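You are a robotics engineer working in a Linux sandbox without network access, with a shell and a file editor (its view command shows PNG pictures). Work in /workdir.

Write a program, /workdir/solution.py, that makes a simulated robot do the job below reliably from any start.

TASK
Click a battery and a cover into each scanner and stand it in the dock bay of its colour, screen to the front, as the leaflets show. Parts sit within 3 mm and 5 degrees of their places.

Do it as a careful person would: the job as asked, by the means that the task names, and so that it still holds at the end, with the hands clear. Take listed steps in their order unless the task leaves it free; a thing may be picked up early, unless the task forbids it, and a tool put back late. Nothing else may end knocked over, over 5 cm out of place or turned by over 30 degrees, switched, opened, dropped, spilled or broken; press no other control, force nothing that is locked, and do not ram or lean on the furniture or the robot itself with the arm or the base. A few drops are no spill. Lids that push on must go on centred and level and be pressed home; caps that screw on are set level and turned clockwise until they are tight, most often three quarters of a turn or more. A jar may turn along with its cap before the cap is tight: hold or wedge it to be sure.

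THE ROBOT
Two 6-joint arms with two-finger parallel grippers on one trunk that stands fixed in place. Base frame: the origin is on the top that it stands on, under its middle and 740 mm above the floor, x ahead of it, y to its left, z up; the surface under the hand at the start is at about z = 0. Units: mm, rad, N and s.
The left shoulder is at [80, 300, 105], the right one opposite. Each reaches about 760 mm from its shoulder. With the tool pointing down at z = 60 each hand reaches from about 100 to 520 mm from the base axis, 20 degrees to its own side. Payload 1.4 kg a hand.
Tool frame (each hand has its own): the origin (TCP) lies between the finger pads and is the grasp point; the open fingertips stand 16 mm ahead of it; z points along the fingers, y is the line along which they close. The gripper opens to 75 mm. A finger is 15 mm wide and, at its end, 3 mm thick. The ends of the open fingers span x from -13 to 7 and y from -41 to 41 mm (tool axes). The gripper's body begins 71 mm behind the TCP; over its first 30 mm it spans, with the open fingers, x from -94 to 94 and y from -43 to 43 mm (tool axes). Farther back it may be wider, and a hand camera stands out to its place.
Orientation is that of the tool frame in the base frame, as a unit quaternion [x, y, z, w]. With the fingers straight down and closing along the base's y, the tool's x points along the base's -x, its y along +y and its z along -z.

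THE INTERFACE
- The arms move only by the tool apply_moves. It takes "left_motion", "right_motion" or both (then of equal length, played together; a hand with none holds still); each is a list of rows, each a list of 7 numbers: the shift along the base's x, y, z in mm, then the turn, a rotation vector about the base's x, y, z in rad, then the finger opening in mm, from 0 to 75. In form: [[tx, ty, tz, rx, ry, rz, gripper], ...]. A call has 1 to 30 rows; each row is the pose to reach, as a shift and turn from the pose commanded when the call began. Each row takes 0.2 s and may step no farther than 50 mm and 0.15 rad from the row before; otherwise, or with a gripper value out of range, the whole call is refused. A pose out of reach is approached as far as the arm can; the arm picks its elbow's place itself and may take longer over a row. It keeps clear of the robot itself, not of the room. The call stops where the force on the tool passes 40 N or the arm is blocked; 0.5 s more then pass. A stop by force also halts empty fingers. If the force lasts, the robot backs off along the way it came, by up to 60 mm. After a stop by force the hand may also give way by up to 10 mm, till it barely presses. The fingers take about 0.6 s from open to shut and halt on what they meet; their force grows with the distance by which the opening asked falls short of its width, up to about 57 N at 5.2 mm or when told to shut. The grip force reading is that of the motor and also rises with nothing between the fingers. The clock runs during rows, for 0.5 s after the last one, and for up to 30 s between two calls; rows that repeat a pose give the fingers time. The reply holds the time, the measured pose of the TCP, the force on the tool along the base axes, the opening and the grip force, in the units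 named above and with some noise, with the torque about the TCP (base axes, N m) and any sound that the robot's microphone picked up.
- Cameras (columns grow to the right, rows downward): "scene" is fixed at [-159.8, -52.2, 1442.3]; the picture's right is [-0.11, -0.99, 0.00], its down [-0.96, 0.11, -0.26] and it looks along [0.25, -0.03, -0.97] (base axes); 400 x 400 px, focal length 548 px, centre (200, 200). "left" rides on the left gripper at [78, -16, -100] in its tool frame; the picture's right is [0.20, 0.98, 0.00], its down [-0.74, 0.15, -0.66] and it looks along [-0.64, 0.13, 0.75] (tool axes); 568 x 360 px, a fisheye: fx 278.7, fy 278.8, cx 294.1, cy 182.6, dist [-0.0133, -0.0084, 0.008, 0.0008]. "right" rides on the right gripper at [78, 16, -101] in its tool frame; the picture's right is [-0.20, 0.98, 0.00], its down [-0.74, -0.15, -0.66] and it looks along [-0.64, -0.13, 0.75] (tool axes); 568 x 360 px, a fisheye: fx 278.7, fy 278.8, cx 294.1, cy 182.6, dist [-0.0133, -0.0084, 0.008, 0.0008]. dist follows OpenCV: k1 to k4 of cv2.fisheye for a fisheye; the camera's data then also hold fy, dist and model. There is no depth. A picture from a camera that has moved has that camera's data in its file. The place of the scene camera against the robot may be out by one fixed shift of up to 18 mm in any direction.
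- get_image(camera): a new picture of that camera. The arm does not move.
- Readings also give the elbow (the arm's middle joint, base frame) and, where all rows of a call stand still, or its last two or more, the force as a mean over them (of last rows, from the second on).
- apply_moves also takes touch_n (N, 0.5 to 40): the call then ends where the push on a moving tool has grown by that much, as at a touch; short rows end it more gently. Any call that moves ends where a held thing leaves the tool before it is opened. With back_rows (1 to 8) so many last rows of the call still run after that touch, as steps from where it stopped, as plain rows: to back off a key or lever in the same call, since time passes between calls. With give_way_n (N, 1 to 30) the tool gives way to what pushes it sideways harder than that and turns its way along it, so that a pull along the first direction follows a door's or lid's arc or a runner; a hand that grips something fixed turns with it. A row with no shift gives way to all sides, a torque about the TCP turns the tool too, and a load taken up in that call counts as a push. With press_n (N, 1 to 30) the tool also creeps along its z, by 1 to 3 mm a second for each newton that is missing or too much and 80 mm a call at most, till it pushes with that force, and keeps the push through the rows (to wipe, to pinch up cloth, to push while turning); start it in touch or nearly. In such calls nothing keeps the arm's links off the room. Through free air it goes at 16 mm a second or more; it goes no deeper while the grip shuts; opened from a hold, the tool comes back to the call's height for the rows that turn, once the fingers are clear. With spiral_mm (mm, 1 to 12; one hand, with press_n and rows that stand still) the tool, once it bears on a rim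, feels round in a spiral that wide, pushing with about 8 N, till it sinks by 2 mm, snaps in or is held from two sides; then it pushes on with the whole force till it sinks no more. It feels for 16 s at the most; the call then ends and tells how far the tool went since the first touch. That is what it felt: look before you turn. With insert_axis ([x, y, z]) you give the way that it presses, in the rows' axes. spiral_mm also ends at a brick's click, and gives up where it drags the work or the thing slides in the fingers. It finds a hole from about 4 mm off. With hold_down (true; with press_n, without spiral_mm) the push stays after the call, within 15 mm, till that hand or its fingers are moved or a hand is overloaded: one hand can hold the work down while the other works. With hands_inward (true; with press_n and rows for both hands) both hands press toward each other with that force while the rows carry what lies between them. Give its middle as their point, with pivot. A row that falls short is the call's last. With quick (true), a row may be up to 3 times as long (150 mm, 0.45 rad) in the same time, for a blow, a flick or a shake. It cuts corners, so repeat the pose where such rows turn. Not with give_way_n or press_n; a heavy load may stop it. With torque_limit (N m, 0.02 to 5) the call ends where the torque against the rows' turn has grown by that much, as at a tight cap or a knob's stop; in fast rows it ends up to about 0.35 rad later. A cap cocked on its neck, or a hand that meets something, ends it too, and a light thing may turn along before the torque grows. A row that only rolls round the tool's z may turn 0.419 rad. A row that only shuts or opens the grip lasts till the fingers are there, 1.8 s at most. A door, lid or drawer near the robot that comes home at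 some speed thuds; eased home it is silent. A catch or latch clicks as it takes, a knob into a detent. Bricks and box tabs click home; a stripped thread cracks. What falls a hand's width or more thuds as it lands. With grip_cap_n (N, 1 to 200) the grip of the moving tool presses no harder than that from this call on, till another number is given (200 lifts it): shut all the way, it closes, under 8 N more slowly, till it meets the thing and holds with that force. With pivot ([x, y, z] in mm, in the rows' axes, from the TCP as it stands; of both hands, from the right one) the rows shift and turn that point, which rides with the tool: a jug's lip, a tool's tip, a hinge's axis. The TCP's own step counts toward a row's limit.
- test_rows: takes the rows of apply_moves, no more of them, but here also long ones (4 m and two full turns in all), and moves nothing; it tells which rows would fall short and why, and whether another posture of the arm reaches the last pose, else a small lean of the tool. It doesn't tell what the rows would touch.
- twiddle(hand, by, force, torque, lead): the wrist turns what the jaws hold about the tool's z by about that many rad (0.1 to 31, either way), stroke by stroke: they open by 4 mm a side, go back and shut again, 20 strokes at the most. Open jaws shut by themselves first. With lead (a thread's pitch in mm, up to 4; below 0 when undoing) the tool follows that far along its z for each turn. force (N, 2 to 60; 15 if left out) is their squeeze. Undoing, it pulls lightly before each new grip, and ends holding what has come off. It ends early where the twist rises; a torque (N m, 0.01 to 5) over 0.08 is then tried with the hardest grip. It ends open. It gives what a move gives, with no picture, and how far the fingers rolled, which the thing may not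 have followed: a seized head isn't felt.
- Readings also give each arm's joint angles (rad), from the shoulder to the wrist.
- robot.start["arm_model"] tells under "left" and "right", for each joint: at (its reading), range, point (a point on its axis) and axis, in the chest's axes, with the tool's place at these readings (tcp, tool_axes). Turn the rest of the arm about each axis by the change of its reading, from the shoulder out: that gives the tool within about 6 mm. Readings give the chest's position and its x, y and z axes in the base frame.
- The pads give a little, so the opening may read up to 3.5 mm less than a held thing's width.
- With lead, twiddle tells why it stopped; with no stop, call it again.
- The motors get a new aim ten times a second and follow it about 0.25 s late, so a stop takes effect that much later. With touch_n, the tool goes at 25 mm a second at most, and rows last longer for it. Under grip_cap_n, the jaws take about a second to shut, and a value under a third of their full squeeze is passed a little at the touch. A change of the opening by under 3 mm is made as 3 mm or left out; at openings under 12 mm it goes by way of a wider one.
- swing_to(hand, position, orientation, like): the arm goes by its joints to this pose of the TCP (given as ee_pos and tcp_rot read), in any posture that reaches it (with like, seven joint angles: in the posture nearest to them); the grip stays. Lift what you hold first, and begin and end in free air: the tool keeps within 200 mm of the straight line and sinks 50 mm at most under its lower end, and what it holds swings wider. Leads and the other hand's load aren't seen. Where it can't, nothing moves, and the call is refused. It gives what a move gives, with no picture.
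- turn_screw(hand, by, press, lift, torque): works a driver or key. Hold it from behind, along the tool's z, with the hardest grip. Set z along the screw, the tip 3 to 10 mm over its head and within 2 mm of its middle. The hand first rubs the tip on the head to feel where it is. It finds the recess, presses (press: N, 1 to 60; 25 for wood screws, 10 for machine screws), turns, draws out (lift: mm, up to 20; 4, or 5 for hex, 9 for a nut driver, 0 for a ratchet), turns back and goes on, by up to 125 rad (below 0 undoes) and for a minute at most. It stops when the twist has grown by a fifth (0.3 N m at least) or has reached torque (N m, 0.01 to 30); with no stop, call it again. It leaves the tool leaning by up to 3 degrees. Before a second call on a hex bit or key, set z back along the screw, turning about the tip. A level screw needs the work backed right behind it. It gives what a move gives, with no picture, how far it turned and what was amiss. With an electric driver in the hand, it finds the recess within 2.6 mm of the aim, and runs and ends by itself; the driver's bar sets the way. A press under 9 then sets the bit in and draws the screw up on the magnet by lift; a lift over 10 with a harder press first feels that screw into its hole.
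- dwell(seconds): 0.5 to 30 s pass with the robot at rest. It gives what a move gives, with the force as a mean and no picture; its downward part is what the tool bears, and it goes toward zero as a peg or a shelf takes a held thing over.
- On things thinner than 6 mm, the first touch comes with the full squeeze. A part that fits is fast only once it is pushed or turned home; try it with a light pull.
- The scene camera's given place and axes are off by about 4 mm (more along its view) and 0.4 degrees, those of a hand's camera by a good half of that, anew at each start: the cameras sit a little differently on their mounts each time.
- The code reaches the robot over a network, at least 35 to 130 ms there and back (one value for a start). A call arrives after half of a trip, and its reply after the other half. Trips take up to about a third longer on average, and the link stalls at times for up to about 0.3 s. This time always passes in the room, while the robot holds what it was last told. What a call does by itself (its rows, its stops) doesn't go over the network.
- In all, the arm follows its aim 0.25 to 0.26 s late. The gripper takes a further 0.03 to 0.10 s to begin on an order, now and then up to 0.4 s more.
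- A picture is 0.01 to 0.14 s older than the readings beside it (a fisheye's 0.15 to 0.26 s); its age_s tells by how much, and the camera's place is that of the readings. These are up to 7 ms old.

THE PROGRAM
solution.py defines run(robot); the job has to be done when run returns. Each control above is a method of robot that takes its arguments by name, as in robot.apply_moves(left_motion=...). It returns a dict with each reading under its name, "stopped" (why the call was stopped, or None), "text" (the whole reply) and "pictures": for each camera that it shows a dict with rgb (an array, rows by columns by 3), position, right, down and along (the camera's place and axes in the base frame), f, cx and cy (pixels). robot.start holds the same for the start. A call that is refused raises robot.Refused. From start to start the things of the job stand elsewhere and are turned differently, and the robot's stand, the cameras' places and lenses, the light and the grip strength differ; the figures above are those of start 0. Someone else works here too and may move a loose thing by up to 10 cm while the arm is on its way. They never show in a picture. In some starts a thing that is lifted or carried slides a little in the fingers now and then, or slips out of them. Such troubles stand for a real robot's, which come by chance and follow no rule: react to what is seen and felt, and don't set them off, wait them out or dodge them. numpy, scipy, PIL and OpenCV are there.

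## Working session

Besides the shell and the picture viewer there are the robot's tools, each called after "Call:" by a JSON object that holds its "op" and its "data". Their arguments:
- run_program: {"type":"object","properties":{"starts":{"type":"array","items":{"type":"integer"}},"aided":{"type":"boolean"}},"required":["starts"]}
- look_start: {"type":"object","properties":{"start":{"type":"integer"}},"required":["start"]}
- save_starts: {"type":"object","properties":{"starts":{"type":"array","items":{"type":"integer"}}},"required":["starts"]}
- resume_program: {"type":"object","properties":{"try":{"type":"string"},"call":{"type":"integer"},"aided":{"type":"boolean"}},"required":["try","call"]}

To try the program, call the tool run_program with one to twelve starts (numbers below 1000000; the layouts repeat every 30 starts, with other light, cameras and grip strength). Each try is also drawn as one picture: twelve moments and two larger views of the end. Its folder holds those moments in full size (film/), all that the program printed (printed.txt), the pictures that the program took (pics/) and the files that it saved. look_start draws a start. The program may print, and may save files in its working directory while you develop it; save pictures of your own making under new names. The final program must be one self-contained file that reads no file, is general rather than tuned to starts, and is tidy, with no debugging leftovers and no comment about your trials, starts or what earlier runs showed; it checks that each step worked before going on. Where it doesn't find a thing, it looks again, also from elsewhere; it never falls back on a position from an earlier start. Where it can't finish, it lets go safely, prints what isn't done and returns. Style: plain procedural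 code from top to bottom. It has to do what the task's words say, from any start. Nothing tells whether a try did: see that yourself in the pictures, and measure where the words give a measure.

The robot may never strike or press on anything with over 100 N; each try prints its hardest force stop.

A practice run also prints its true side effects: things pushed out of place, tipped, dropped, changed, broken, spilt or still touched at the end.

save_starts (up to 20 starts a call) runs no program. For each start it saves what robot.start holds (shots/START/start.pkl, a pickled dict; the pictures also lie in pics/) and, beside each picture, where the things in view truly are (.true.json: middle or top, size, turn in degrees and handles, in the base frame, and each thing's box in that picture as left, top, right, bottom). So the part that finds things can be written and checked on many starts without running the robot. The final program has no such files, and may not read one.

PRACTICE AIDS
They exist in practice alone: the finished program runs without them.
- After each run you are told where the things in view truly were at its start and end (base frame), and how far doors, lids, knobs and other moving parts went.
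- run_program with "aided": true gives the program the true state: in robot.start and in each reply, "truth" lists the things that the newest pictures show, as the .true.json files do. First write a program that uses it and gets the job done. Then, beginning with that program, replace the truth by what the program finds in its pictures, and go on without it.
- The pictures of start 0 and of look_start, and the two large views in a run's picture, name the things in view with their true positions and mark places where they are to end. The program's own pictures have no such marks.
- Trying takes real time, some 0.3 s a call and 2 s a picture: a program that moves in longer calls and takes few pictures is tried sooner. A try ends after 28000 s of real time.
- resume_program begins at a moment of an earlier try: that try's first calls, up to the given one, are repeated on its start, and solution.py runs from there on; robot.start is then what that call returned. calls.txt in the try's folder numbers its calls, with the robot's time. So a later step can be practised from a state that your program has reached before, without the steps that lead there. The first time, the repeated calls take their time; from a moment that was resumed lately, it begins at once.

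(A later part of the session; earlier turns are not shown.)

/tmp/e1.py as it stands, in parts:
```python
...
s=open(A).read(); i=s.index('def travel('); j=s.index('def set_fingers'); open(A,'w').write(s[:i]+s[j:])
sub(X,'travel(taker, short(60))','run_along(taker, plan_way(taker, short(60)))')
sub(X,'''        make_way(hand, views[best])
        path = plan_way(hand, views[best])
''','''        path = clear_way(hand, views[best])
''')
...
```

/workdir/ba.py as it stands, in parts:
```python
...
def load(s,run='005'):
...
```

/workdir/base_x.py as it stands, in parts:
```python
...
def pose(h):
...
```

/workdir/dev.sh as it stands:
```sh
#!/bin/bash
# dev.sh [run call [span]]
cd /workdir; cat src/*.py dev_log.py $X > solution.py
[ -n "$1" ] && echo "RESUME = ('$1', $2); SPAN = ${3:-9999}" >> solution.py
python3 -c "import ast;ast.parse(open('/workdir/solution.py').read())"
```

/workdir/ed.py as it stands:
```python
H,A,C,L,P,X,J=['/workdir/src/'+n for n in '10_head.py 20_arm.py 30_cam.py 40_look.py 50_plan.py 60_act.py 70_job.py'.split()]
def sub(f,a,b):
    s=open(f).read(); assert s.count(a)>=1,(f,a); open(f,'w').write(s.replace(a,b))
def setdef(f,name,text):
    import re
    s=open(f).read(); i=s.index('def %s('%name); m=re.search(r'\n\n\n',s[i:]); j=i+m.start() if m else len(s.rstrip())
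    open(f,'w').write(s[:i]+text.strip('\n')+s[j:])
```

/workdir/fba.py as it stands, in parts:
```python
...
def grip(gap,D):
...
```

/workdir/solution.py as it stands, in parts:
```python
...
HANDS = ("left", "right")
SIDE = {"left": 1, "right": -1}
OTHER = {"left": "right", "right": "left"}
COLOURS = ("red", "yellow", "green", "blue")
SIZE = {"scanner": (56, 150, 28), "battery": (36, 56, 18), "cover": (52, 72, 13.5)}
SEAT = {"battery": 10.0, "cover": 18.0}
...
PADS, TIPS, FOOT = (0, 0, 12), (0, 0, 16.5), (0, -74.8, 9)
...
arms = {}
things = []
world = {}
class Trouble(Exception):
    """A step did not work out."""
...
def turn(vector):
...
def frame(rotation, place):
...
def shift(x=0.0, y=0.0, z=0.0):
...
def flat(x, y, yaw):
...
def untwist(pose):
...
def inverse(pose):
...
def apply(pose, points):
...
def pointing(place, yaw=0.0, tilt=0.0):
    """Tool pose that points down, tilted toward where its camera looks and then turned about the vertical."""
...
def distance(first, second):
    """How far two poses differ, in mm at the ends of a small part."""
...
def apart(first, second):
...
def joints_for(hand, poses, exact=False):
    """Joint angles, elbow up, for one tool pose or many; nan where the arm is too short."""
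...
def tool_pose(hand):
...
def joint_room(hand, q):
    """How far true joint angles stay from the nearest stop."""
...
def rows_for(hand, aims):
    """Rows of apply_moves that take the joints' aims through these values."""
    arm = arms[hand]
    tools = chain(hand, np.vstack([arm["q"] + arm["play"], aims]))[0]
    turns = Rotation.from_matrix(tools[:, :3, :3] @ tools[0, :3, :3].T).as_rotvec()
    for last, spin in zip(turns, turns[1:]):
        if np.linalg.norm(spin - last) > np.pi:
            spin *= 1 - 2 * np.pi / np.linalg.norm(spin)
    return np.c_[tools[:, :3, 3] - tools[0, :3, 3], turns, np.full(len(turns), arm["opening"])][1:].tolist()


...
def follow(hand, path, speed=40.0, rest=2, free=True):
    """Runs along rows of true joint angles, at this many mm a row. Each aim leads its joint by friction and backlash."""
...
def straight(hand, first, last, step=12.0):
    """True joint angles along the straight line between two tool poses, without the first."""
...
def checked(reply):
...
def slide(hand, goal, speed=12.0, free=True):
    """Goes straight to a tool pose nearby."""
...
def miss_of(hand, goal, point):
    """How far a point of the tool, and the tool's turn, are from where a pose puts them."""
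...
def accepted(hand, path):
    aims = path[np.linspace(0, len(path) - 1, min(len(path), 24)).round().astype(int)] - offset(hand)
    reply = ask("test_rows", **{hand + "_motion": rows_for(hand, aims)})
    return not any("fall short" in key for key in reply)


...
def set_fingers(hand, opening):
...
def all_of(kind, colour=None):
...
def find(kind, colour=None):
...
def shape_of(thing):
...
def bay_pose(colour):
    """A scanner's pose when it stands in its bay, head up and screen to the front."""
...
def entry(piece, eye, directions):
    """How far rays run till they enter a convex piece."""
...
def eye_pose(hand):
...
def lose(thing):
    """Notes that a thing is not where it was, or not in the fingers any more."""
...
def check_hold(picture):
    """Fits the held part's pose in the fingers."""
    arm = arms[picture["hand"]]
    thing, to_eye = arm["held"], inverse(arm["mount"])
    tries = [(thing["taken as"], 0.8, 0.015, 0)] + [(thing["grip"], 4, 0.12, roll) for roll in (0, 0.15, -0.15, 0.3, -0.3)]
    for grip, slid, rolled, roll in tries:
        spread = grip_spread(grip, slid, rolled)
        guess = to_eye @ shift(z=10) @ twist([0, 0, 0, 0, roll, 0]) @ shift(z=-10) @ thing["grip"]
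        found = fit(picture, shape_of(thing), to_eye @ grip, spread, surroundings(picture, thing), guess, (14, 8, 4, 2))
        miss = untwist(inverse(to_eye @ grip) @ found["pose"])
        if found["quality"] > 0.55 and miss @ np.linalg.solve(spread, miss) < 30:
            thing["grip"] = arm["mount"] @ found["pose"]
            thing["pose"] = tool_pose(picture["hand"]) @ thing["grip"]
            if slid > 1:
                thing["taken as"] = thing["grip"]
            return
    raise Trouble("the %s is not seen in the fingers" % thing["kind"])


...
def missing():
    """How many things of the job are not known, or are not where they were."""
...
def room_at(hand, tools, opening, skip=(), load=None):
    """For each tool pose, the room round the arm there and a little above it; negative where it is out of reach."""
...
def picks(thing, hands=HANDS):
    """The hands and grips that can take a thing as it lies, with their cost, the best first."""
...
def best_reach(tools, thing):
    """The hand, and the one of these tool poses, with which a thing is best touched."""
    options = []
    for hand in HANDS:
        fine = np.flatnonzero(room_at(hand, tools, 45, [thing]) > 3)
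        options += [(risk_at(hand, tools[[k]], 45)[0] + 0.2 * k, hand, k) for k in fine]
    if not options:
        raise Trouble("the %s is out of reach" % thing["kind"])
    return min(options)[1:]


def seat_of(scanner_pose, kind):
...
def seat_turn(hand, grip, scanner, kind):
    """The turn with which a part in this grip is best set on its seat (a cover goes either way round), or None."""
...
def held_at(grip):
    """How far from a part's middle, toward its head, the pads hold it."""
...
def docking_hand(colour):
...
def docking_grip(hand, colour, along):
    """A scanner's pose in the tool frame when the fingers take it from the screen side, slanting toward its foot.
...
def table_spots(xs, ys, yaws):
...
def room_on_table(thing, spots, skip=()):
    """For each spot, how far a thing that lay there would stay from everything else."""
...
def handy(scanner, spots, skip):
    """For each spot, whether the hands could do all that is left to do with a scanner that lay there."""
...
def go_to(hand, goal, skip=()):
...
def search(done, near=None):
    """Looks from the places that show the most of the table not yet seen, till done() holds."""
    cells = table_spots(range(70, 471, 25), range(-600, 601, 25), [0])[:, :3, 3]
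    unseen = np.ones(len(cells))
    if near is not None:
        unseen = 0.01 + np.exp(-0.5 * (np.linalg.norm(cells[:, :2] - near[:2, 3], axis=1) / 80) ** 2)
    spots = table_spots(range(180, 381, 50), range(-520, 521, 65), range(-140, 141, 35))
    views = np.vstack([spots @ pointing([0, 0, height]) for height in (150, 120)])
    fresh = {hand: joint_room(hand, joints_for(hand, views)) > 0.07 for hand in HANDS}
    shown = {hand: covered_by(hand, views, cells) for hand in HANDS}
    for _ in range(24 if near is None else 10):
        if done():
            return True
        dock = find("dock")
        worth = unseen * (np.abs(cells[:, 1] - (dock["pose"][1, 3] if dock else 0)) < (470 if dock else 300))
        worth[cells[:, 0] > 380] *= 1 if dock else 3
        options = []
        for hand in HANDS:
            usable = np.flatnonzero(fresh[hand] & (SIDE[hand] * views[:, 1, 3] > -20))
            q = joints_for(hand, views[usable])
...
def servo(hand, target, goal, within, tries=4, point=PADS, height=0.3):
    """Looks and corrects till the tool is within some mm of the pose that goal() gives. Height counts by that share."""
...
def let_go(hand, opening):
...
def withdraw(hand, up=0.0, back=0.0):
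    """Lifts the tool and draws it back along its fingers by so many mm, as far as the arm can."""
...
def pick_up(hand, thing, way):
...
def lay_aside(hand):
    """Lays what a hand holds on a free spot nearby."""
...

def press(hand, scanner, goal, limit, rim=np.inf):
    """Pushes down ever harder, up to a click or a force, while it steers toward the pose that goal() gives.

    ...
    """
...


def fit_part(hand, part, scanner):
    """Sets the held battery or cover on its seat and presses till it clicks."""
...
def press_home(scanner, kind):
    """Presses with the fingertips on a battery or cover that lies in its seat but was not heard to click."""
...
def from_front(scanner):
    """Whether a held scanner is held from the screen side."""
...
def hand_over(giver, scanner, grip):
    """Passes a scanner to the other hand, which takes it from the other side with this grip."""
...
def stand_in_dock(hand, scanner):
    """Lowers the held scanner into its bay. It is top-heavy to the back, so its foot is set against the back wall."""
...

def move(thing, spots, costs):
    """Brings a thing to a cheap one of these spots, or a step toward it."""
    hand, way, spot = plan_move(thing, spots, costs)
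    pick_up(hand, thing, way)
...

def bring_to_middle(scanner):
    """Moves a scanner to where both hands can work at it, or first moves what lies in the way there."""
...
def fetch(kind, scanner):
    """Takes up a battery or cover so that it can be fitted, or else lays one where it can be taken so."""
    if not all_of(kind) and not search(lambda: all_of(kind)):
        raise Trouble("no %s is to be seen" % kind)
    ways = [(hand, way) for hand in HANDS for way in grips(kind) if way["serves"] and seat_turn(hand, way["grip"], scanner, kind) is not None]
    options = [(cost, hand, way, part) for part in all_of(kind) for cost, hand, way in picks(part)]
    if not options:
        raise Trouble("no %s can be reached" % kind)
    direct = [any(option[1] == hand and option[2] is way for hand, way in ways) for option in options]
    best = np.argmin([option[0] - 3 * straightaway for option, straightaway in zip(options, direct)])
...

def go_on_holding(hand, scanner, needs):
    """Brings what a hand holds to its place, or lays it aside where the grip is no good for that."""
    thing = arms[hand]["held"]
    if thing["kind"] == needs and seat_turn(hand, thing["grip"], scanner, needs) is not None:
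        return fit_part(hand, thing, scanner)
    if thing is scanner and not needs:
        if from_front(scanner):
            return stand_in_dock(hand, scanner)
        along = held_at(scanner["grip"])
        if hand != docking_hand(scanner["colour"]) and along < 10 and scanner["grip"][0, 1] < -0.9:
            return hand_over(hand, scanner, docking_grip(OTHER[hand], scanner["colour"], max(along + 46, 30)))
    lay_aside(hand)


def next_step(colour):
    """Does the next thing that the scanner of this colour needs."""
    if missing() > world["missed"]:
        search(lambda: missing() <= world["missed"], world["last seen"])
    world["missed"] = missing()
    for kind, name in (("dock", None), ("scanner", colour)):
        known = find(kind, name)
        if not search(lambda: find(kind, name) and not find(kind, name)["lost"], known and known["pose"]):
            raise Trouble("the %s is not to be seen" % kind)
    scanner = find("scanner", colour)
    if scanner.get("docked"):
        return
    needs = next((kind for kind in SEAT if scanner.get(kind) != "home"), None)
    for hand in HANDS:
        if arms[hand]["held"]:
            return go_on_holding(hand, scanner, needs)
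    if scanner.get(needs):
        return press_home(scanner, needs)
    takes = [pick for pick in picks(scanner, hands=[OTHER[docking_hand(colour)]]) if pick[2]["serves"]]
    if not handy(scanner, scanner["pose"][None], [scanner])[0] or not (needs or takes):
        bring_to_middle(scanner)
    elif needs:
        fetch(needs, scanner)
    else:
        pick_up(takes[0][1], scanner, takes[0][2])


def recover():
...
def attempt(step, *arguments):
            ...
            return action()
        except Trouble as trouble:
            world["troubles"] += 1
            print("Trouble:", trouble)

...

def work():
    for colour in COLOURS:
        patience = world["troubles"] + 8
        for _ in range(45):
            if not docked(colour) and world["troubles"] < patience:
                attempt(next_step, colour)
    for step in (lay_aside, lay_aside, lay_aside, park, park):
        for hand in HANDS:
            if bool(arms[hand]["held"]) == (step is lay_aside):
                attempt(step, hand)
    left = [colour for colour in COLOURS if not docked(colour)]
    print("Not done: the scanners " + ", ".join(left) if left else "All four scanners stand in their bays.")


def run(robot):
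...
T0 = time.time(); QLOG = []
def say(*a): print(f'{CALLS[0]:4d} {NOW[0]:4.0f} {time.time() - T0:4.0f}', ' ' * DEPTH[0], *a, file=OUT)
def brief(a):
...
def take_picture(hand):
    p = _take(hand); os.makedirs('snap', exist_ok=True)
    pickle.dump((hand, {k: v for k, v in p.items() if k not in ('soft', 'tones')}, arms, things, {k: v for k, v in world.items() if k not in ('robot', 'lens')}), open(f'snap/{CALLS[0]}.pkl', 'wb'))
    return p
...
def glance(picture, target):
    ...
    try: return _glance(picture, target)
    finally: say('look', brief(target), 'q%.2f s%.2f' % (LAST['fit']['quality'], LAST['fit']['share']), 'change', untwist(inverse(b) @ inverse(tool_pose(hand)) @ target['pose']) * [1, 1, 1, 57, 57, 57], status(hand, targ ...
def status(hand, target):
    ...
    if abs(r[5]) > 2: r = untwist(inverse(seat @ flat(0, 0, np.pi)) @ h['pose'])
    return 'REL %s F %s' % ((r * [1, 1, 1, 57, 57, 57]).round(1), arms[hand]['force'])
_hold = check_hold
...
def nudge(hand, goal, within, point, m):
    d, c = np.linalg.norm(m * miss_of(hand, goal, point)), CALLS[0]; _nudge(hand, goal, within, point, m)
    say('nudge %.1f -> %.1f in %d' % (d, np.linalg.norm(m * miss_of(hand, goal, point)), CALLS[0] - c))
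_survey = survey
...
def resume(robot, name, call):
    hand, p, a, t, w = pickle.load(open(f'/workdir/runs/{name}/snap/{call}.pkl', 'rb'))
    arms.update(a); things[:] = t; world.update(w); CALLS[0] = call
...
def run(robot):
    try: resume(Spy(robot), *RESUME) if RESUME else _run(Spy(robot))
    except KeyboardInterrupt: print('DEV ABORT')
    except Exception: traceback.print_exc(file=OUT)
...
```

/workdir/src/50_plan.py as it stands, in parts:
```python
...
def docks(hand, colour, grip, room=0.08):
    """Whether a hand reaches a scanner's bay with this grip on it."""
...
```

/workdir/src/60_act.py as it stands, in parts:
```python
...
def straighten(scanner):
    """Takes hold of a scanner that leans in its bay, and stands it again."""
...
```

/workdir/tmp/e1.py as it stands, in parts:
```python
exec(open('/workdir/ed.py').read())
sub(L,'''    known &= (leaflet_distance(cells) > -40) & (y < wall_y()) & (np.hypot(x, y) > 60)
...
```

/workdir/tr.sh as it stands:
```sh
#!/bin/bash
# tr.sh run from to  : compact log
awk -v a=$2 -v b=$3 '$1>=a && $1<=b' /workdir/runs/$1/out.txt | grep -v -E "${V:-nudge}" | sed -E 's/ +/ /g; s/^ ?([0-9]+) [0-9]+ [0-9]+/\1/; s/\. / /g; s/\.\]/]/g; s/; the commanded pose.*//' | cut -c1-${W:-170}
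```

```bash
cd /workdir; cat > tmp/e2.py <<'EOF'
exec(open('/workdir/ed.py').read())
sub(X,'range(70, 471, 25), range(-600, 601, 25), [0])','range(70, 521, 25), range(-600, 601, 25), [0])')
sub(X,'''        worth[cells[:, 0] > 380] *= 1 if dock else 3
''','''        worth[cells[:, 0] > 380] *= 1 if dock else 3
        worth[cells[:, 0] > 480] *= near is not None
''')
sub(P,"+ 0.2 * k, hand, k) for k in fine]","+ 0.8 * k / len(tools), hand, k) for k in fine]")
sub(X,'''def press(hand, scanner''','''def set_down(hand):
    """Lowers what a hand holds over a free spot till it touches, and lets go. It needs no view of the grip."""
    thing = arms[hand]["held"]
    spots = table_spots(range(200, 351, 30), SIDE[hand] * np.arange(0, 391, 30), range(-90, 91, 45))
    tools = spots @ pointing([0, 0, 130])
    fine = (joint_room(hand, joints_for(hand, tools)) > 0.1) & (room_at(hand, spots @ pointing([0, 0, 25]), 75) > 5)
    room = np.min([room_on_table(thing, spots @ flat(0, 0, yaw)) for yaw in (0, np.pi / 2)], 0)
    start = tools[(np.minimum(room, 40) + 99 * fine - [distance(tool, tool_pose(hand)) / 20 for tool in tools]).argmax()]
    go_to(hand, start)
    for depth in range(8, 140, 8):
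        if slide(hand, shift(z=-depth) @ start, 4.0, free=False)["stopped"] or tool_pose(hand)[2, 3] > max(start[2, 3] - depth + 12, 0):
            break
        if tool_pose(hand)[2, 3] < 20:
            break
    if thing["hand"]:
        lose(let_go(hand, 75))
    withdraw(hand, up=60)


def drag(thing):
    """With the fingertips on top of it, draws a thing that no grip fits to where it has more room, or lays it over."""
    middle, back = apply(thing["pose"], [[0, 0, SIZE[thing["kind"]][2] / 2]])[0], inverse(thing["pose"])
    top = middle + [0, 0, 200 - min(entry(piece, apply(back, [middle + [0, 0, 200]])[0], -back[None, :3, 2])[0] for piece in shape_of(thing))]
    leans = [pointing([0, 0, 0], yaw, tilt) for tilt in (0, 0.3, -0.3, 0.6, -0.6) for yaw in np.radians(range(-135, 181, 45))]
    tools = shift(*top) @ np.array(leans) @ shift(*np.negative(TIPS))
    hand, best = best_reach(tools, thing)
    steps = 50 * turn(np.outer(np.radians(range(0, 360, 30)), [0, 0, 1]))[:, :, 0]
    spots = frame(np.eye(3), steps) @ thing["pose"]
    worth = np.minimum(room_on_table(thing, spots), 30) - np.hypot(spots[:, 0, 3] - 270, spots[:, 1, 3] / 2) / 3
    worth += 999 * (room_at(hand, frame(np.eye(3), steps) @ tools[best], 0, [thing]) > 2) - steps @ thing["pose"][:3, 2]
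    touch = back @ tools[best]
    go_to(hand, shift(z=35) @ tools[best], [thing])
    set_fingers(hand, 45)
    servo(hand, thing, lambda: shift(z=30) @ thing["pose"] @ touch, 3)
    set_fingers(hand, 0)
    checked(slide(hand, shift(z=5) @ thing["pose"] @ touch))
    low = shift(z=-22) @ thing["pose"] @ touch
    thing["failures"] = 0
    lose(thing)
    follow(hand, np.vstack([straight(hand, tool_pose(hand), low), straight(hand, low, shift(*steps[worth.argmax()]) @ low)]), 6.0, free=False)
    withdraw(hand, up=45)
    set_fingers(hand, 75)


def press(hand, scanner''')
sub(J,'''def move(thing, spots, costs):
    """Brings a thing to a cheap one of these spots, or a step toward it."""
''','''def take_up(thing):
    """Picks a thing up in whatever way it can be taken, or else drags it."""
    for _, hand, way in picks(thing):
        return pick_up(hand, thing, way)
    drag(thing)


def move(thing, spots, costs):
    """Brings a thing to a cheap one of these spots, or a step toward it."""
    if not picks(thing):
        return drag(thing)
''')
sub(J,'''    if not all_of(kind) and not search(lambda: all_of(kind)):
        raise Trouble("no %s is to be seen" % kind)
''','''    seek(kind)
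''')
sub(J,'''        raise Trouble("no %s can be reached" % kind)
''','''        return drag(min(all_of(kind), key=lambda part: apart(part["pose"], scanner["pose"])))
''')
sub(J,'''def take_up(thing):''','''def seek(kind, colour=None):
    """Searches, if need be, till a thing of this kind is known."""
    def found():
        return [thing for thing in all_of(kind, colour) if not thing["lost"]]

    known = find(kind, colour)
    if not (known and search(found, known["pose"]) or search(found)):
        world["troubles"] += 6
        raise Trouble("no %s is to be seen" % kind)
    return found()[0]


def take_up(thing):''')
setdef(J,'go_on_holding','''
def go_on_holding(hand, scanner, needs):
    """Brings what a hand holds to its place, or lays it aside where the grip is no good for that."""
    thing = arms[hand]["held"]
    if thing["unseen"] > 1:
        return set_down(hand)
    if thing["kind"] == needs and not scanner["askew"] and seat_turn(hand, thing["grip"], scanner, needs) is not None:
        return fit_part(hand, thing, scanner)
    if thing is scanner and not needs:
        along = held_at(scanner["grip"])
        if from_front(scanner) and docks(hand, scanner["colour"], scanner["grip"], 0.04) and along > 15:
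            return stand_in_dock(hand, scanner)
        if not from_front(scanner) and hand != docking_hand(scanner["colour"]) and along < 10 and scanner["grip"][0, 1] < -0.9:
            return hand_over(hand, scanner, docking_grip(OTHER[hand], scanner["colour"], max(along + 46, 30)))
    lay_aside(hand)
''')
setdef(J,'next_step','''
def next_step(colour):
    """Does the next thing that the scanner of this colour needs."""
    if missing() > world["missed"]:
        search(lambda: missing() <= world["missed"], world["last seen"])
    world["missed"] = missing()
    seek("dock")
    scanner = seek("scanner", colour)
    needs = next((kind for kind in SEAT if scanner.get(kind) != "home"), None)
    for hand in HANDS:
        if arms[hand]["held"]:
            return go_on_holding(hand, scanner, needs)
    for thing in sorted(things, key=lambda thing: -thing["pose"][2, 3]):
        if thing["askew"]:
            return take_up(thing)
    if scanner.get("docked"):
        return None if finished(colour) else straighten(scanner)
    if scanner.get(needs):
        return press_home(scanner, needs)
    takes = [pick for pick in picks(scanner, hands=[OTHER[docking_hand(colour)]]) if pick[2]["serves"]]
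    if not handy(scanner, scanner["pose"][None], [scanner])[0] or not (needs or takes):
        bring_to_middle(scanner)
    elif needs:
        fetch(needs, scanner)
    else:
        pick_up(takes[0][1], scanner, takes[0][2])
''')
sub(J,"        except Trouble as trouble:","        except Exception as trouble:")
setdef(J,'docked','''
def finished(colour):
    """Whether the scanner of this colour stands in its bay, upright or as well as it could be stood."""
    return any(scanner.get("docked") and (abs(scanner["lean"]) < 0.035 or scanner.get("straightened", 0) > 2)
               for scanner in all_of("scanner", colour))
''')
setdef(J,'work','''
def work():
    for colour in COLOURS:
        patience = world["troubles"] + 20
        for _ in range(60):
            if not finished(colour) and world["troubles"] < patience:
                attempt(next_step, colour)
    for step in (lay_aside, lay_aside, set_down, set_down, park, park):
        for hand in HANDS:
            if bool(arms[hand]["held"]) != (step is park):
                attempt(step, hand)
    left = [colour for colour in COLOURS if not finished(colour)]
    print("Not done: the scanners " + ", ".join(left) if left else "All four scanners stand in their bays.")
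''')
EOF
python3 tmp/e2.py; cat > dev_log.py <<'EOF'


# ---- dev hooks
import pickle, copy, time, traceback, os
np.set_printoptions(precision=2, suppress=True, linewidth=200)
OUT = open('out.txt', 'w', buffering=1); DEPTH = [0]; CALLS = [0]; NOW = [0.]; LAST = {}
T0 = time.time(); QLOG = []
def say(*a): _print(f'{CALLS[0]:4d} {NOW[0]:4.0f} {time.time() - T0:4.0f}', ' ' * DEPTH[0], *a, file=OUT)
_print = print
def print(*a):
    if a[0] != 'Trouble:': _print(*a, '| troubles', world['troubles'], 'calls', CALLS[0])
def brief(a):
    if isinstance(a, dict): return (a.get('colour') or '') + a['kind'] + str(a['pose'][:2, 3].round()) if 'kind' in a else 'pic' if 'rgb' in a else 'way%.1f' % a.get('cost', 0)
    if isinstance(a, np.ndarray): return str(a[:3, 3].round()) if a.shape == (4, 4) else 'arr'
    return 'fn' if callable(a) else str(a)[:30] if not isinstance(a, (list, tuple)) else '[..]'
def truth_line(only=''):
    return ' '.join('%s(%.0f,%.0f,%.0f %d/%d)' % (t['name'].split()[-1][0], *t['centre'], t['yaw'], t.get('tilt') or 0) for t in LAST.get('truth', []) if 'trial' not in t['name'] and 'leaf' not in t['name'] and only in t['name'])
def traced(name, quiet=False):
    f = globals()[name]
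    def g(*a, **k):
        if not quiet: say(name, *map(brief, a))
        DEPTH[0] += not quiet
        try: return f(*a, **k)
        except Exception as e:
            if not hasattr(e, 'said'):
                say('TROUBLE', e); e.said = 1
                if not isinstance(e, Trouble): say('Error', traceback.format_exc()); _print('BUG', repr(e))
                if 'truth' in LAST: say('truth', truth_line())
            raise
        finally: DEPTH[0] -= not quiet
    globals()[name] = g if name != 'search' else lambda done, near=None: done() or g(done, near)
class Spy:
    def __init__(s, r): s.r = r; s.start = r.start; s.Refused = r.Refused
    def __getattr__(s, n):
        def f(**k):
            CALLS[0] += 1; r = getattr(s.r, n)(**k); NOW[0] = r.get('t', NOW[0])
            if 'truth' in r: LAST['truth'] = r['truth']
            if n == 'apply_moves':
                LAST['reply'] = r
                if r['stopped']: say('STOP', r['stopped'])
            for line in r['text'].split('\n'):
                if any(w in line.lower() for w in ('sound', 'click', 'thud', 'heard')) or n == 'apply_moves' and any(w in line for w in ('short', 'command', 'slid', 'reach')) and not r['stopped']: say('SOUND', line[:300])
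            if n == 'test_rows':
                for key in r:
                    if 'fall short' in key: say('REFUSED', str(r[key])[:150])
            return r
        return f
_take = take_picture
def take_picture(hand):
    p = _take(hand); os.makedirs('snap', exist_ok=True)
    pickle.dump((hand, {k: v for k, v in p.items() if k not in ('soft', 'tones')}, arms, things, {k: v for k, v in world.items() if k not in ('robot', 'lens')}), open(f'snap/{CALLS[0]}.pkl', 'wb'))
    return p
_fit = fit
def fit(picture, pieces, expected, spread, others, guess=None, reaches=(10, 6, 3, 2)):
    f = LAST['fit'] = _fit(picture, pieces, expected, spread, others, guess, reaches); QLOG.append(f); del QLOG[:-20]; return f
DEG = np.array([1, 1, 1, 57, 57, 57])
_glance = glance
def glance(picture, target):
    hand = picture['hand']; b = inverse(tool_pose(hand)) @ target['pose']
    try: return _glance(picture, target)
    finally: say('look', brief(target), 'q%.2f s%.2f' % (LAST['fit']['quality'], LAST['fit']['share']), 'change', (untwist(inverse(b) @ inverse(tool_pose(hand)) @ target['pose']) * DEG).round(1), status(hand, target))
def status(hand, target):
    h = arms[hand]['held']
    if not h or target['kind'] != 'dock' and h['kind'] not in SEAT: return ''
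    seat = bay_pose(h['colour']) @ shift(*FOOT) if target['kind'] == 'dock' else seat_of(target['pose'], h['kind'])
    r = untwist(inverse(seat) @ h['pose'] @ shift(*FOOT if target['kind'] == 'dock' else ()))
    if abs(r[5]) > 2: r = untwist(inverse(seat @ flat(0, 0, np.pi)) @ h['pose'])
    return 'REL %s F %s' % ((r * DEG).round(1), arms[hand]['force'])
_hold = fit_hold
def fit_hold(picture):
    t = arms[picture['hand']]['held']
    if not t: return True
    b = t['grip']; QLOG.clear(); r = _hold(picture)
    say('hold', r, *['%.2f' % f['quality'] for f in QLOG], 'gap', arms[picture['hand']]['gap'], 'change', (untwist(inverse(b) @ t['grip']) * DEG).round(1)); return r
_nudge = nudge
def nudge(hand, goal, within, point, m):
    d, c = np.linalg.norm(m * miss_of(hand, goal, point)), CALLS[0]; _nudge(hand, goal, within, point, m)
    say('nudge %.1f -> %.1f in %d' % (d, np.linalg.norm(m * miss_of(hand, goal, point)), CALLS[0] - c))
_survey = survey
def survey(picture):
    n = len(things); _survey(picture)
    say('survey', picture['hand'], n, '->', len(things), ''.join((t['colour'] or t['kind'].upper())[0] for t in things if t.get('seen') == world['looks']), 'missing', missing())
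_askew = adopt_askew
def adopt_askew(picture, thing):
    _askew(picture, thing)
    if thing['askew']: say('ASKEW', thing['kind'], thing['colour'], (thing['pose'] @ shift(z=SIZE[thing['kind']][2] / 2))[:3, 3].round(), Rotation.from_matrix(thing['pose'][:3, :3]).as_euler('ZXY', True).round(), truth_line(thing['kind']))
for _n in 'go_to park servo pick_up put_down press_home close_on let_go fit_part hand_over stand_in_dock stand_upright straighten drag set_down take_up bring_to_middle fetch move lay_aside recover search'.split(): traced(_n)
traced('next_step', True)
_bay = check_bay
def check_bay(picture, scanner):
    r = _bay(picture, scanner)
    if r or LAST['fit']['quality'] > 0.4: say('BAY', scanner['colour'], r, 'q%.2f s%.2f' % (LAST['fit']['quality'], LAST['fit']['share']), (untwist(inverse(bay_pose(scanner['colour']) @ shift(*FOOT)) @ eye_pose(picture['hand']) @ LAST['fit']['pose'] @ shift(*FOOT)) * DEG).round(1), [(t['centre'][0], t.get('tilt')) for t in LAST.get('truth', []) if 'scanner' == t['name'].split()[-1] and abs(t['centre'][1] - bay_pose(scanner['colour'])[1, 3]) < 30 and t['centre'][2] > 60])
    return r
_sits = sits_in_seat
def sits_in_seat(picture, scanner, kind, within):
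    r = _sits(picture, scanner, kind, within); say('sits', kind, r, 'q%.2f s%.2f' % (LAST['fit']['quality'], LAST['fit']['share']), untwist(inverse(seat_of(scanner['pose'], kind)) @ eye_pose(picture['hand']) @ LAST['fit']['pose']) * DEG); return r
_attempt = attempt
def attempt(step, *a):
    if world['troubles'] > 30 or NOW[0] > 2600 or RESUME and CALLS[0] > RESUME[1] + SPAN: raise KeyboardInterrupt
    return _attempt(step, *a)
_run = run
RESUME = None; SPAN = 9999
def resume(robot, name, call):
    hand, p, a, t, w = pickle.load(open(f'/workdir/runs/{name}/snap/{call}.pkl', 'rb'))
    arms.update(a); things[:] = t; world.update(w); CALLS[0] = call
    for x in things:
        for k, v in dict(askew=False, failures=0, unseen=0, lean=0.0).items(): x.setdefault(k, v)
        if x['hand']: x.setdefault('taken as', x['grip'])
    world.update(robot=robot, lens={h: p for h in HANDS}, troubles=0)
    if 'experiment' in globals(): return experiment(hand)
    if arms[hand]['held']: fit_hold(take_picture(hand))
    work()
def run(robot):
    try: resume(Spy(robot), *RESUME) if RESUME else _run(Spy(robot))
    except KeyboardInterrupt: _print('DEV ABORT')
    except Exception: traceback.print_exc(file=OUT); _print('CRASH')
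    say('END', truth_line())
EOF
cat > lg.sh <<'EOF'
#!/bin/bash
for r in "$@"; do echo "== $r"; grep -E 'STOP|TROUBLE|Error|BAY|ASKEW|^ *[0-9]+ +[0-9]+ +[0-9]+ +(move|lay_aside|search|straighten|drag|set_down|take_up|press_home)|thud' /workdir/runs/$r/out.txt | grep -v -E "TROUBLE the move was stopped${V:+|$V}" | sed -E 's/ +/ /g; s/^ ?([0-9]+) [0-9]+ [0-9]+/\1/; s/\. / /g; s/\.\]/]/g; s/; the commanded pose.*//' | cut -c1-${W:-130} | head -${N:-40}; tail -1 /workdir/runs/$r/printed.txt; done
EOF
./dev.sh; python3 -m pyflakes solution.py 2>/dev/null | head; grep -n -E "TROUBLE|STOP" runs/020_start46/out.txt | head -5;  grep -n -E "TROUBLE|STOP" runs/020_start50/out.txt | head -5; grep -n -E "TROUBLE|STOP" runs/020_start56/out.txt | head -5; df -h /workdir | tail -1; du -sh runs
```

```text
104: 165  211  241    TROUBLE the cover cannot be taken as planned
169: 238  301  354    STOP stopped in row 11 (right hand): the held thing left the tool; the commanded pose is now the measured one
170: 238  301  354    TROUBLE the move was stopped: the scanner slipped out of the fingers
374: 563  876  912     TROUBLE something lies under the scanner
397: 589  911  945     STOP stopped in row 5 (left hand): the held thing left the tool; the commanded pose is now the measured one
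369: 473  538  691    STOP stopped in row 9 (right hand): the held thing left the tool; the commanded pose is now the measured one
370: 473  538  691    TROUBLE the move was stopped: the scanner slipped out of the fingers
401: 519  609  750    TROUBLE the scanner is not where it was
492: 658  820  958    TROUBLE the scanner is not where it was
542: 733  931 1053    TROUBLE the scanner is not where it was
335: 404  444  595    TROUBLE the cover is not seen in the fingers
368: 439  480  639    STOP stopped in row 8 (left hand): the held thing left the tool; the commanded pose is now the measured one
369: 439  480  639    TROUBLE the move was stopped: the scanner slipped out of the fingers
434: 519  577  748      STOP stopped in row 19 (left hand): the held thing left the tool; the commanded pose is now the measured one
435: 519  577  748      TROUBLE the move was stopped: the battery slipped out of the fingers
/dev/vda        252G  9.1G   73G  12% /
7.1G	runs
```

```bash
cd /workdir; ./tr.sh 020_start46 225 262; ls runs/020_start46/snap | sort -n | awk '$1+0>225 && $1+0<270' | tr '\n' ' '; echo; ./tr.sh 020_start50 465 490;  ls runs/020_start50/snap | sort -n | awk '$1+0>460 && $1+0<500' | tr '\n' ' '
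```

```text
225 servo right redscanner[234 6] fn 3
226 look redscanner[233 8] q1.00 s0.67 change [ 1.73 -2.72 1.56 -0.51 0.13 0.63] 
228 look redscanner[233 8] q1.00 s0.70 change [ 0.1 0.02 1.57 -0.24 0.19 0.04] 
229 servo right redscanner[233 8] fn 1.5
230 look redscanner[233 9] q1.00 s0.70 change [ 0.1 0.58 1.99 -0.27 0.2 -0.02] 
230 close_on right redscanner[233 9] 56
234 hold q0.99 s0.80 gap 55.7 change [-0.19 -0.1 0.47 -0.46 -0.06 -0.23]
234 stand_in_dock right redscanner[234 6]
234 travel left [255 315 165]
236 travel right [400 -32 172] [.]
238 STOP stopped in row 11 (right hand): the held thing left the tool
238 TROUBLE the move was stopped: the scanner slipped out of the fingers
238 truth s(377,45,19 93/179) s(276,-314,14 -83/0) s(260,179,14 -102/0) s(253,-221,14 -86/0) b(217,106,9 -83/0) c(258,-401,7 -88/0) b(362,267,9 -90/0) c(139,-438,7 -69/0)
238 recover
240 search fn [338 -8 0]
244 stands False q0.00 s0.00 [-0 0 -0 -0 -0 -0] [ 455.89 -162.46]
244 survey right 11 -> 11 DybCB
247 stands False q0.03 s0.57 [-2.21 -0.12 0.67 0.02 0.3 -0.15] [ 455.85 -162.45]
247 survey right 11 -> 11 DgBB
247 travel right [ 255 -315 165]
252 stands False q0.02 s0.87 [-0.25 0.78 0.45 -0.57 -0.15 0.13] [ 455.85 -162.46]
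252 survey left 11 -> 11 DgBB
252 travel left [255 315 165]
259 stands False q0.01 s0.42 [ 0.42 -0.02 -0.4 0.36 -0.08 0.32] [ 455.81 -162.56]
259 survey right 11 -> 11 DbB
262 stands False q0.00 s0.00 [ 0 0 0 -0 0 -0] [ 455.8 -162.55]
262 survey right 11 -> 11 gBB
226.pkl 228.pkl 230.pkl 234.pkl 244.pkl 247.pkl 252.pkl 259.pkl 262.pkl 265.pkl 
465 look greenscanner[233 8] q1.00 s0.72 change [-0.28 0.13 0.55 -0.12 -0.04 -0.03] 
465 close_on right greenscanner[233 8] 56
469 hold q1.00 s0.81 gap 55.7 change [ 0.07 -0.27 0.55 -0.85 -0.16 -0 ]
469 stand_in_dock right greenscanner[228 4]
469 travel left [255 315 165]
471 travel right [ 404 -157 171] [.]
473 STOP stopped in row 9 (right hand): the held thing left the tool
473 TROUBLE the move was stopped: the scanner slipped out of the fingers
473 truth s(460,19,87 92/90) s(464,-69,87 90/94) s(252,-79,23 154/7) s(251,-181,14 -74/0) b(251,-78,28 154/7) c(476,-69,86 90/94) b(469,-69,87 90/94) c(251,-78,34 154/7) 
473 recover
475 search fn [328 -62 0]
479 stands False q0.02 s0.17 [-0.16 -0 0.02 -0.02 -0.02 -0.14] [ 456.85 -112.38]
479 survey right 7 -> 7 D
482 stands False q0.00 s0.00 [-0 -0 -0 -0 0 0] [ 456.83 -112.42]
482 survey right 7 -> 7 Db
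485 stands False q0.00 s0.00 [ 0 -0 0 -0 -0 0] [ 456.69 -112.41]
485 survey right 7 -> 7 
488 stands False q0.08 s0.80 [ 0.17 -0.59 -0.53 2.89 -0.97 1.87] [ 456.69 -112.41]
488 survey right 7 -> 7 Db
488 travel right [ 255 -315 165]
461.pkl 465.pkl 469.pkl 479.pkl 482.pkl 485.pkl 488.pkl 494.pkl 
```

```bash
cd /workdir; ./dev.sh 020_start46 234 500
```

```text
(no output)
```

Call:
{"op": "resume_program", "data": {"try": "020_start46", "call": 234, "aided": true}}

```text
start 46: the program ran to its end; ended at 850 s after 501 calls; force stops 0; side effects: none; picture: runs/024_start46/film.png
truly, at the start (base frame, mm): parcel scanner middle [322.0, -118.0, 14.0], turned -90.0 degrees; parcel scanner middle [276.0, -314.0, 14.0], turned -83.0 degrees; parcel scanner middle [241.0, -42.0, 14.0], turned -87.0 degrees; parcel scanner middle [253.0, -221.0, 14.0], turned -86.0 degrees; scanner battery middle [217.0, 106.0, 9.0], turned -83.0 degrees; battery cover middle [258.0, -401.0, 7.0], turned -88.0 degrees; scanner battery middle [362.0, 267.0, 9.0], turned -90.0 degrees; battery cover middle [139.0, -438.0, 7.0], turned -69.0 degrees; scanner battery middle [327.0, 66.0, 9.0], turned -129.0 degrees; battery cover middle [369.0, -405.0, 7.0], turned -95.0 degrees; scanner battery middle [426.0, 103.0, 9.0], turned -82.0 degrees; battery cover middle [382.0, -520.0, 7.0], turned -79.0 degrees; leaflet middle [604.0, -397.0, 133.0], turned -90.0 degrees; leaflet middle [613.0, 53.0, 133.0], turned -90.0 degrees; trial parcel middle [805.0, 308.0, 35.0], turned 86.0 degrees
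truly, at the end (base frame, mm): parcel scanner middle [459.0, -32.0, 87.0], turned 90.0 degrees; parcel scanner middle [462.0, -119.0, 87.0], turned 90.0 degrees; parcel scanner middle [465.0, -206.0, 87.0], turned 90.0 degrees; parcel scanner middle [253.0, -221.0, 14.0], turned -86.0 degrees; battery cover middle [473.0, -119.0, 87.0], turned 90.0 degrees; battery cover middle [139.0, -438.0, 7.0], turned -69.0 degrees; battery cover middle [470.0, -32.0, 87.0], turned 90.0 degrees; scanner battery middle [426.0, 103.0, 9.0], turned -81.0 degrees; battery cover middle [476.0, -206.0, 86.0], turned 90.0 degrees; leaflet middle [604.0, -397.0, 133.0], turned -90.0 degrees; leaflet middle [613.0, 53.0, 133.0], turned -90.0 degrees
DEV ABORT
```

```bash
cd /workdir; ./lg.sh 024_start46; V='nudge|servo|go_to|park' ./tr.sh 024_start46 234 300 | head -50
```

```text
== 024_start46
240 STOP stopped in row 11 (right hand): the held thing left the tool
242 search fn [337 -8 0]
246 ASKEW scanner red [356 112 19] [ -33 -0 -179] s(357,113,18 146/180) s(276,-314,14 -83/0) s(260,179,14 -102/0) s(253,-221,14 -8
246 take_up redscanner[357 112]
275 lay_aside left
363 BAY red True q0.86 s0.83 [ 1.8 -0.4 -1.2 4 1.3 0.4] [(465.0, 94)]
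363 straighten redscanner[447 -32]
399 BAY red True q0.86 s0.82 [ 0.2 0.6 -0.2 -0.5 0.7 0.4] [(459.0, 90)]
399 move yellowscanner[ 276 -315] arr arr
572 BAY yellow True q0.97 s0.81 [ 0 -0.1 0.1 0.4 0.1 0.2] [(462.0, 91)]
572 move greenscanner[260 179] arr arr
735 BAY green True q0.84 s0.82 [-0.4 -1 -1.2 3.9 0.4 -0.2] [(465.0, 94)]
DEV ABORT
235 hold True 0.99 gap 55.7 change [-0.2 -0.1 0.5 -0.5 -0.1 -0.2]
235 stand_in_dock right redscanner[233 6]
240 STOP stopped in row 11 (right hand): the held thing left the tool
240 TROUBLE the move was stopped: the scanner slipped out of the fingers
240 truth s(357,113,18 146/180) s(276,-314,14 -83/0) s(260,179,14 -102/0) s(253,-221,14 -86/0) b(217,106,9 -83/0) c(258,-401,7 -88/0) b(362,267,9 -90/0) c(139,-438,7 -69/
240 recover
242 search fn [337 -8 0]
246 ASKEW scanner red [356 112 19] [ -33 -0 -179] s(357,113,18 146/180) s(276,-314,14 -83/0) s(260,179,14 -102/0) s(253,-221,14 -86/0) b(217,106,9 -83/0) b(362,267,9 -90/
246 survey right 11 -> 11 DrybCB missing 0
246 take_up redscanner[357 112]
246 pick_up left redscanner[357 112] way0.8
252 survey left 11 -> 11 DrgBB missing 0
253 look redscanner[357 112] q1.00 s0.82 change [-1.3 -1.4 0.3 0.5 -0.4 -0.2] 
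255 look redscanner[358 112] q1.00 s0.83 change [-0.9 0.6 -0.1 -0.1 -0.3 -0 ] 
257 look redscanner[357 112] q1.00 s0.84 change [ 0.5 -0.2 0.7 0 0.3 0.1] 
260 look redscanner[357 113] q1.00 s0.82 change [ 0.7 0.4 -0.3 -0.1 0.1 -0 ] 
266 look redscanner[356 113] q1.00 s0.83 change [ 0.3 -0.4 0.1 0.1 0.1 0 ] 
268 look redscanner[357 113] q1.00 s0.76 change [-0.5 0.8 -0.7 -0.3 0.8 -0.1] 
272 look redscanner[358 113] q1.00 s0.78 change [-0.5 -0 0.6 0.1 -0.1 -0.1] 
272 close_on left redscanner[358 113] 56
275 hold True 1.00 gap 55.7 change [ 0.3 0.4 2.6 3.4 0.1 -0.4]
275 lay_aside left
275 hand_over left redscanner[358 113] [-18 0 21]
279 hold True 0.99 gap 55.7 change [-0 0 0.3 0.3 0 0 ]
283 look redscanner[230 5] q0.77 s0.66 change [ 1.6 0.7 -2 -0.2 -0.3 -0.1] 
285 look redscanner[230 6] q0.78 s0.68 change [-0.1 -0.2 -0.6 -0.1 -0.1 0.1] 
287 look redscanner[230 6] q0.81 s0.66 change [ 0.2 -0.4 -0.5 -0.1 -0.1 0 ] 
287 close_on right redscanner[230 6] 56
291 hold True 0.84 0.83 gap 55.5 change [ 0.1 -0.6 0.1 0.2 0 0.3]
291 put_down right [230 0 0]
297 hold True 0.95 gap 55.5 change [ 0 -0.1 -0.1 0.3 0.1 -0.2]
297 survey right 11 -> 11 D missing 0
299 let_go right 70
```

```bash
cd /workdir; V='nudge|servo|go_to|park' ./tr.sh 024_start46 340 399 | grep -v hold; V='nudge|servo|go_to|park' ./tr.sh 024_start46 715 740
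```

```text
343 look dock[ 455 -163] q0.85 s0.80 change [-2.5 1 -0.1 0.1 0.4 0 ] REL [ -4.2 40.1 -57.1 1.6 0.4 -1.4] F [-2.7 -3.6 -5.5]
345 look dock[ 455 -163] q0.81 s0.72 change [-0.2 0.5 0.3 -0 0.1 0 ] REL [-4.5 31.6 -3.8 1 -0.1 -0.8] F [-5.8 -3.5 -5.7]
350 look dock[ 455 -163] q0.82 s0.65 change [-2.2 -0.6 -0.9 -0.1 0.3 0.1] REL [-1.4 35.9 0.8 -0.6 -0.5 -0.2] F [-0.6 -0.3 -1.6]
353 look dock[ 455 -163] q0.80 s0.71 change [-0.7 0.4 0.4 0 0.1 0.1] REL [ 0.4 31.6 -0.8 -0.1 -0.7 -0 ] F [-1.2 -2.4 -2.6]
353 stand_upright right redscanner[446 -32] [.]
355 look dock[ 455 -163] q0.79 s0.73 change [ 0.7 0.1 -0 -0 0 -0.1] REL [ 0.5 15.8 -0.4 0.4 0.1 -0.5] F [3.9 3.6 0.6]
357 look dock[ 455 -163] q0.79 s0.75 change [ 0 0.2 0.2 0 0.1 -0.1] REL [ 0.5 2.8 -0.6 0.5 0.3 -0.5] F [ 5 4.7 -0.5]
359 look dock[ 456 -163] q0.80 s0.75 change [-0.5 0.2 -0.2 0 0.1 -0 ] REL [ 0.6 -0.1 -0.3 0.1 0.3 -0.1] F [3.4 2.3 0.5]
360 let_go right 67
363 BAY red True q0.86 s0.83 [ 1.8 -0.4 -1.2 4 1.3 0.4] [(465.0, 94)]
363 straighten redscanner[447 -32]
367 look dock[ 456 -163] q0.82 s0.83 change [-0.8 -0.3 -1 -0.2 0.1 0.1] 
372 look dock[ 456 -163] q0.81 s0.83 change [-0.3 0.3 0.5 0 0.2 -0 ] 
374 look dock[ 456 -163] q0.77 s0.70 change [-1.2 -0.2 -0.9 -0.1 0.1 0.1] 
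381 look dock[ 456 -163] q0.80 s0.67 change [-1.4 -0.1 1.2 0.1 0.2 0.1] 
384 look dock[ 456 -163] q0.80 s0.73 change [-0.7 -0 0.1 -0 0.1 0.1] 
384 close_on right redscanner[453 -32] 56
386 stand_upright right redscanner[452 -32] [.]
389 look dock[ 456 -163] q0.79 s0.74 change [-1.3 -0.5 -0.5 -0.1 0.2 0.1] REL [-0.1 3.3 -0.6 1 -0.2 -0.7] F [ 6.4 4 -0.1]
392 look dock[ 456 -163] q0.79 s0.74 change [ 0 0 -0.3 -0 0.1 -0.1] REL [-0.5 0.2 -0.6 0.7 -0.1 -0.5] F [4.8 4.1 0.7]
395 look dock[ 456 -163] q0.79 s0.74 change [-0.5 -0.3 -0.3 -0 0.1 -0 ] REL [-0.5 -0.3 -0.5 0.1 -0 -0 ] F [3.3 3.5 2 ]
396 let_go right 67
399 BAY red True q0.86 s0.82 [ 0.2 0.6 -0.2 -0.5 0.7 0.4] [(459.0, 90)]
399 bring_to_middle yellowscanner[ 276 -315]
399 move yellowscanner[ 276 -315] arr arr
399 pick_up right yellowscanner[ 276 -315] way0.4
716 look greenscanner[235 9] q1.00 s0.72 change [ 0.2 -0 0.6 -0.1 0 0.1] 
716 close_on right greenscanner[235 9] 56
720 hold True 0.99 gap 55.7 change [ 0.1 -0.4 -0.1 -0.4 -0.1 0.2]
720 stand_in_dock right greenscanner[234 10]
723 hold True 0.82 0.82 gap 55.7 change [ 0 -0 0 -0 0 0]
723 look dock[ 456 -163] q0.86 s0.70 change [ 0.5 0.7 -1.5 -0 -0.1 -0 ] REL [ -0.5 42.2 -58.2 1.4 0.2 -0.1] F [-3.3 -1.3 -4.9]
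725 hold True 0.82 0.82 gap 55.7 change [ 0 -0 -0 0.1 0 0 ]
725 look dock[ 456 -163] q0.94 s0.38 change [ 0 0.4 -0.6 -0 -0 -0 ] REL [-0.2 34.3 0.1 0.3 0 0.2] F [-3.9 -1.1 -5.3]
725 stand_upright right greenscanner[ 448 -207] [.]
727 hold True 0.82 0.82 gap 55.7 change [-0 0 0 -0.1 0 -0 ]
727 look dock[ 456 -163] q0.87 s0.54 change [-1.3 -0.5 -0.7 -0.1 0.1 0.2] REL [-0.8 17 0.2 0.5 0 -0.3] F [ 4.6 0.4 -0.6]
729 hold True 0.82 0.82 gap 55.7 change [ 0 -0 0 0 0 0]
729 look dock[ 456 -163] q0.83 s0.59 change [-0.4 0.2 0.1 0 0.1 0.1] REL [-0.7 4.2 -0.6 0.7 0.1 -0.3] F [5.6 1.2 0.4]
731 hold True 0.82 0.82 gap 55.7 change [-0 0 -0 0 -0 0]
731 look dock[ 456 -163] q0.81 s0.61 change [-0.1 -0.3 -0.7 -0.1 0 0 ] REL [-0.3 -0.4 -0.1 0.1 -0.1 -0.1] F [4.7 1.5 0.9]
732 let_go right 67
735 BAY green True q0.84 s0.82 [-0.4 -1 -1.2 3.9 0.4 -0.2] [(465.0, 94)]
735 END s(459,-32,87 90/90) s(462,-119,87 90/91) s(465,-206,87 90/94) s(253,-221,14 -86/0) b(467,-119,87 90/91) c(473,-119,87 90/91) b(470,-206,87 90/94) c(139,-438,7 -69
```

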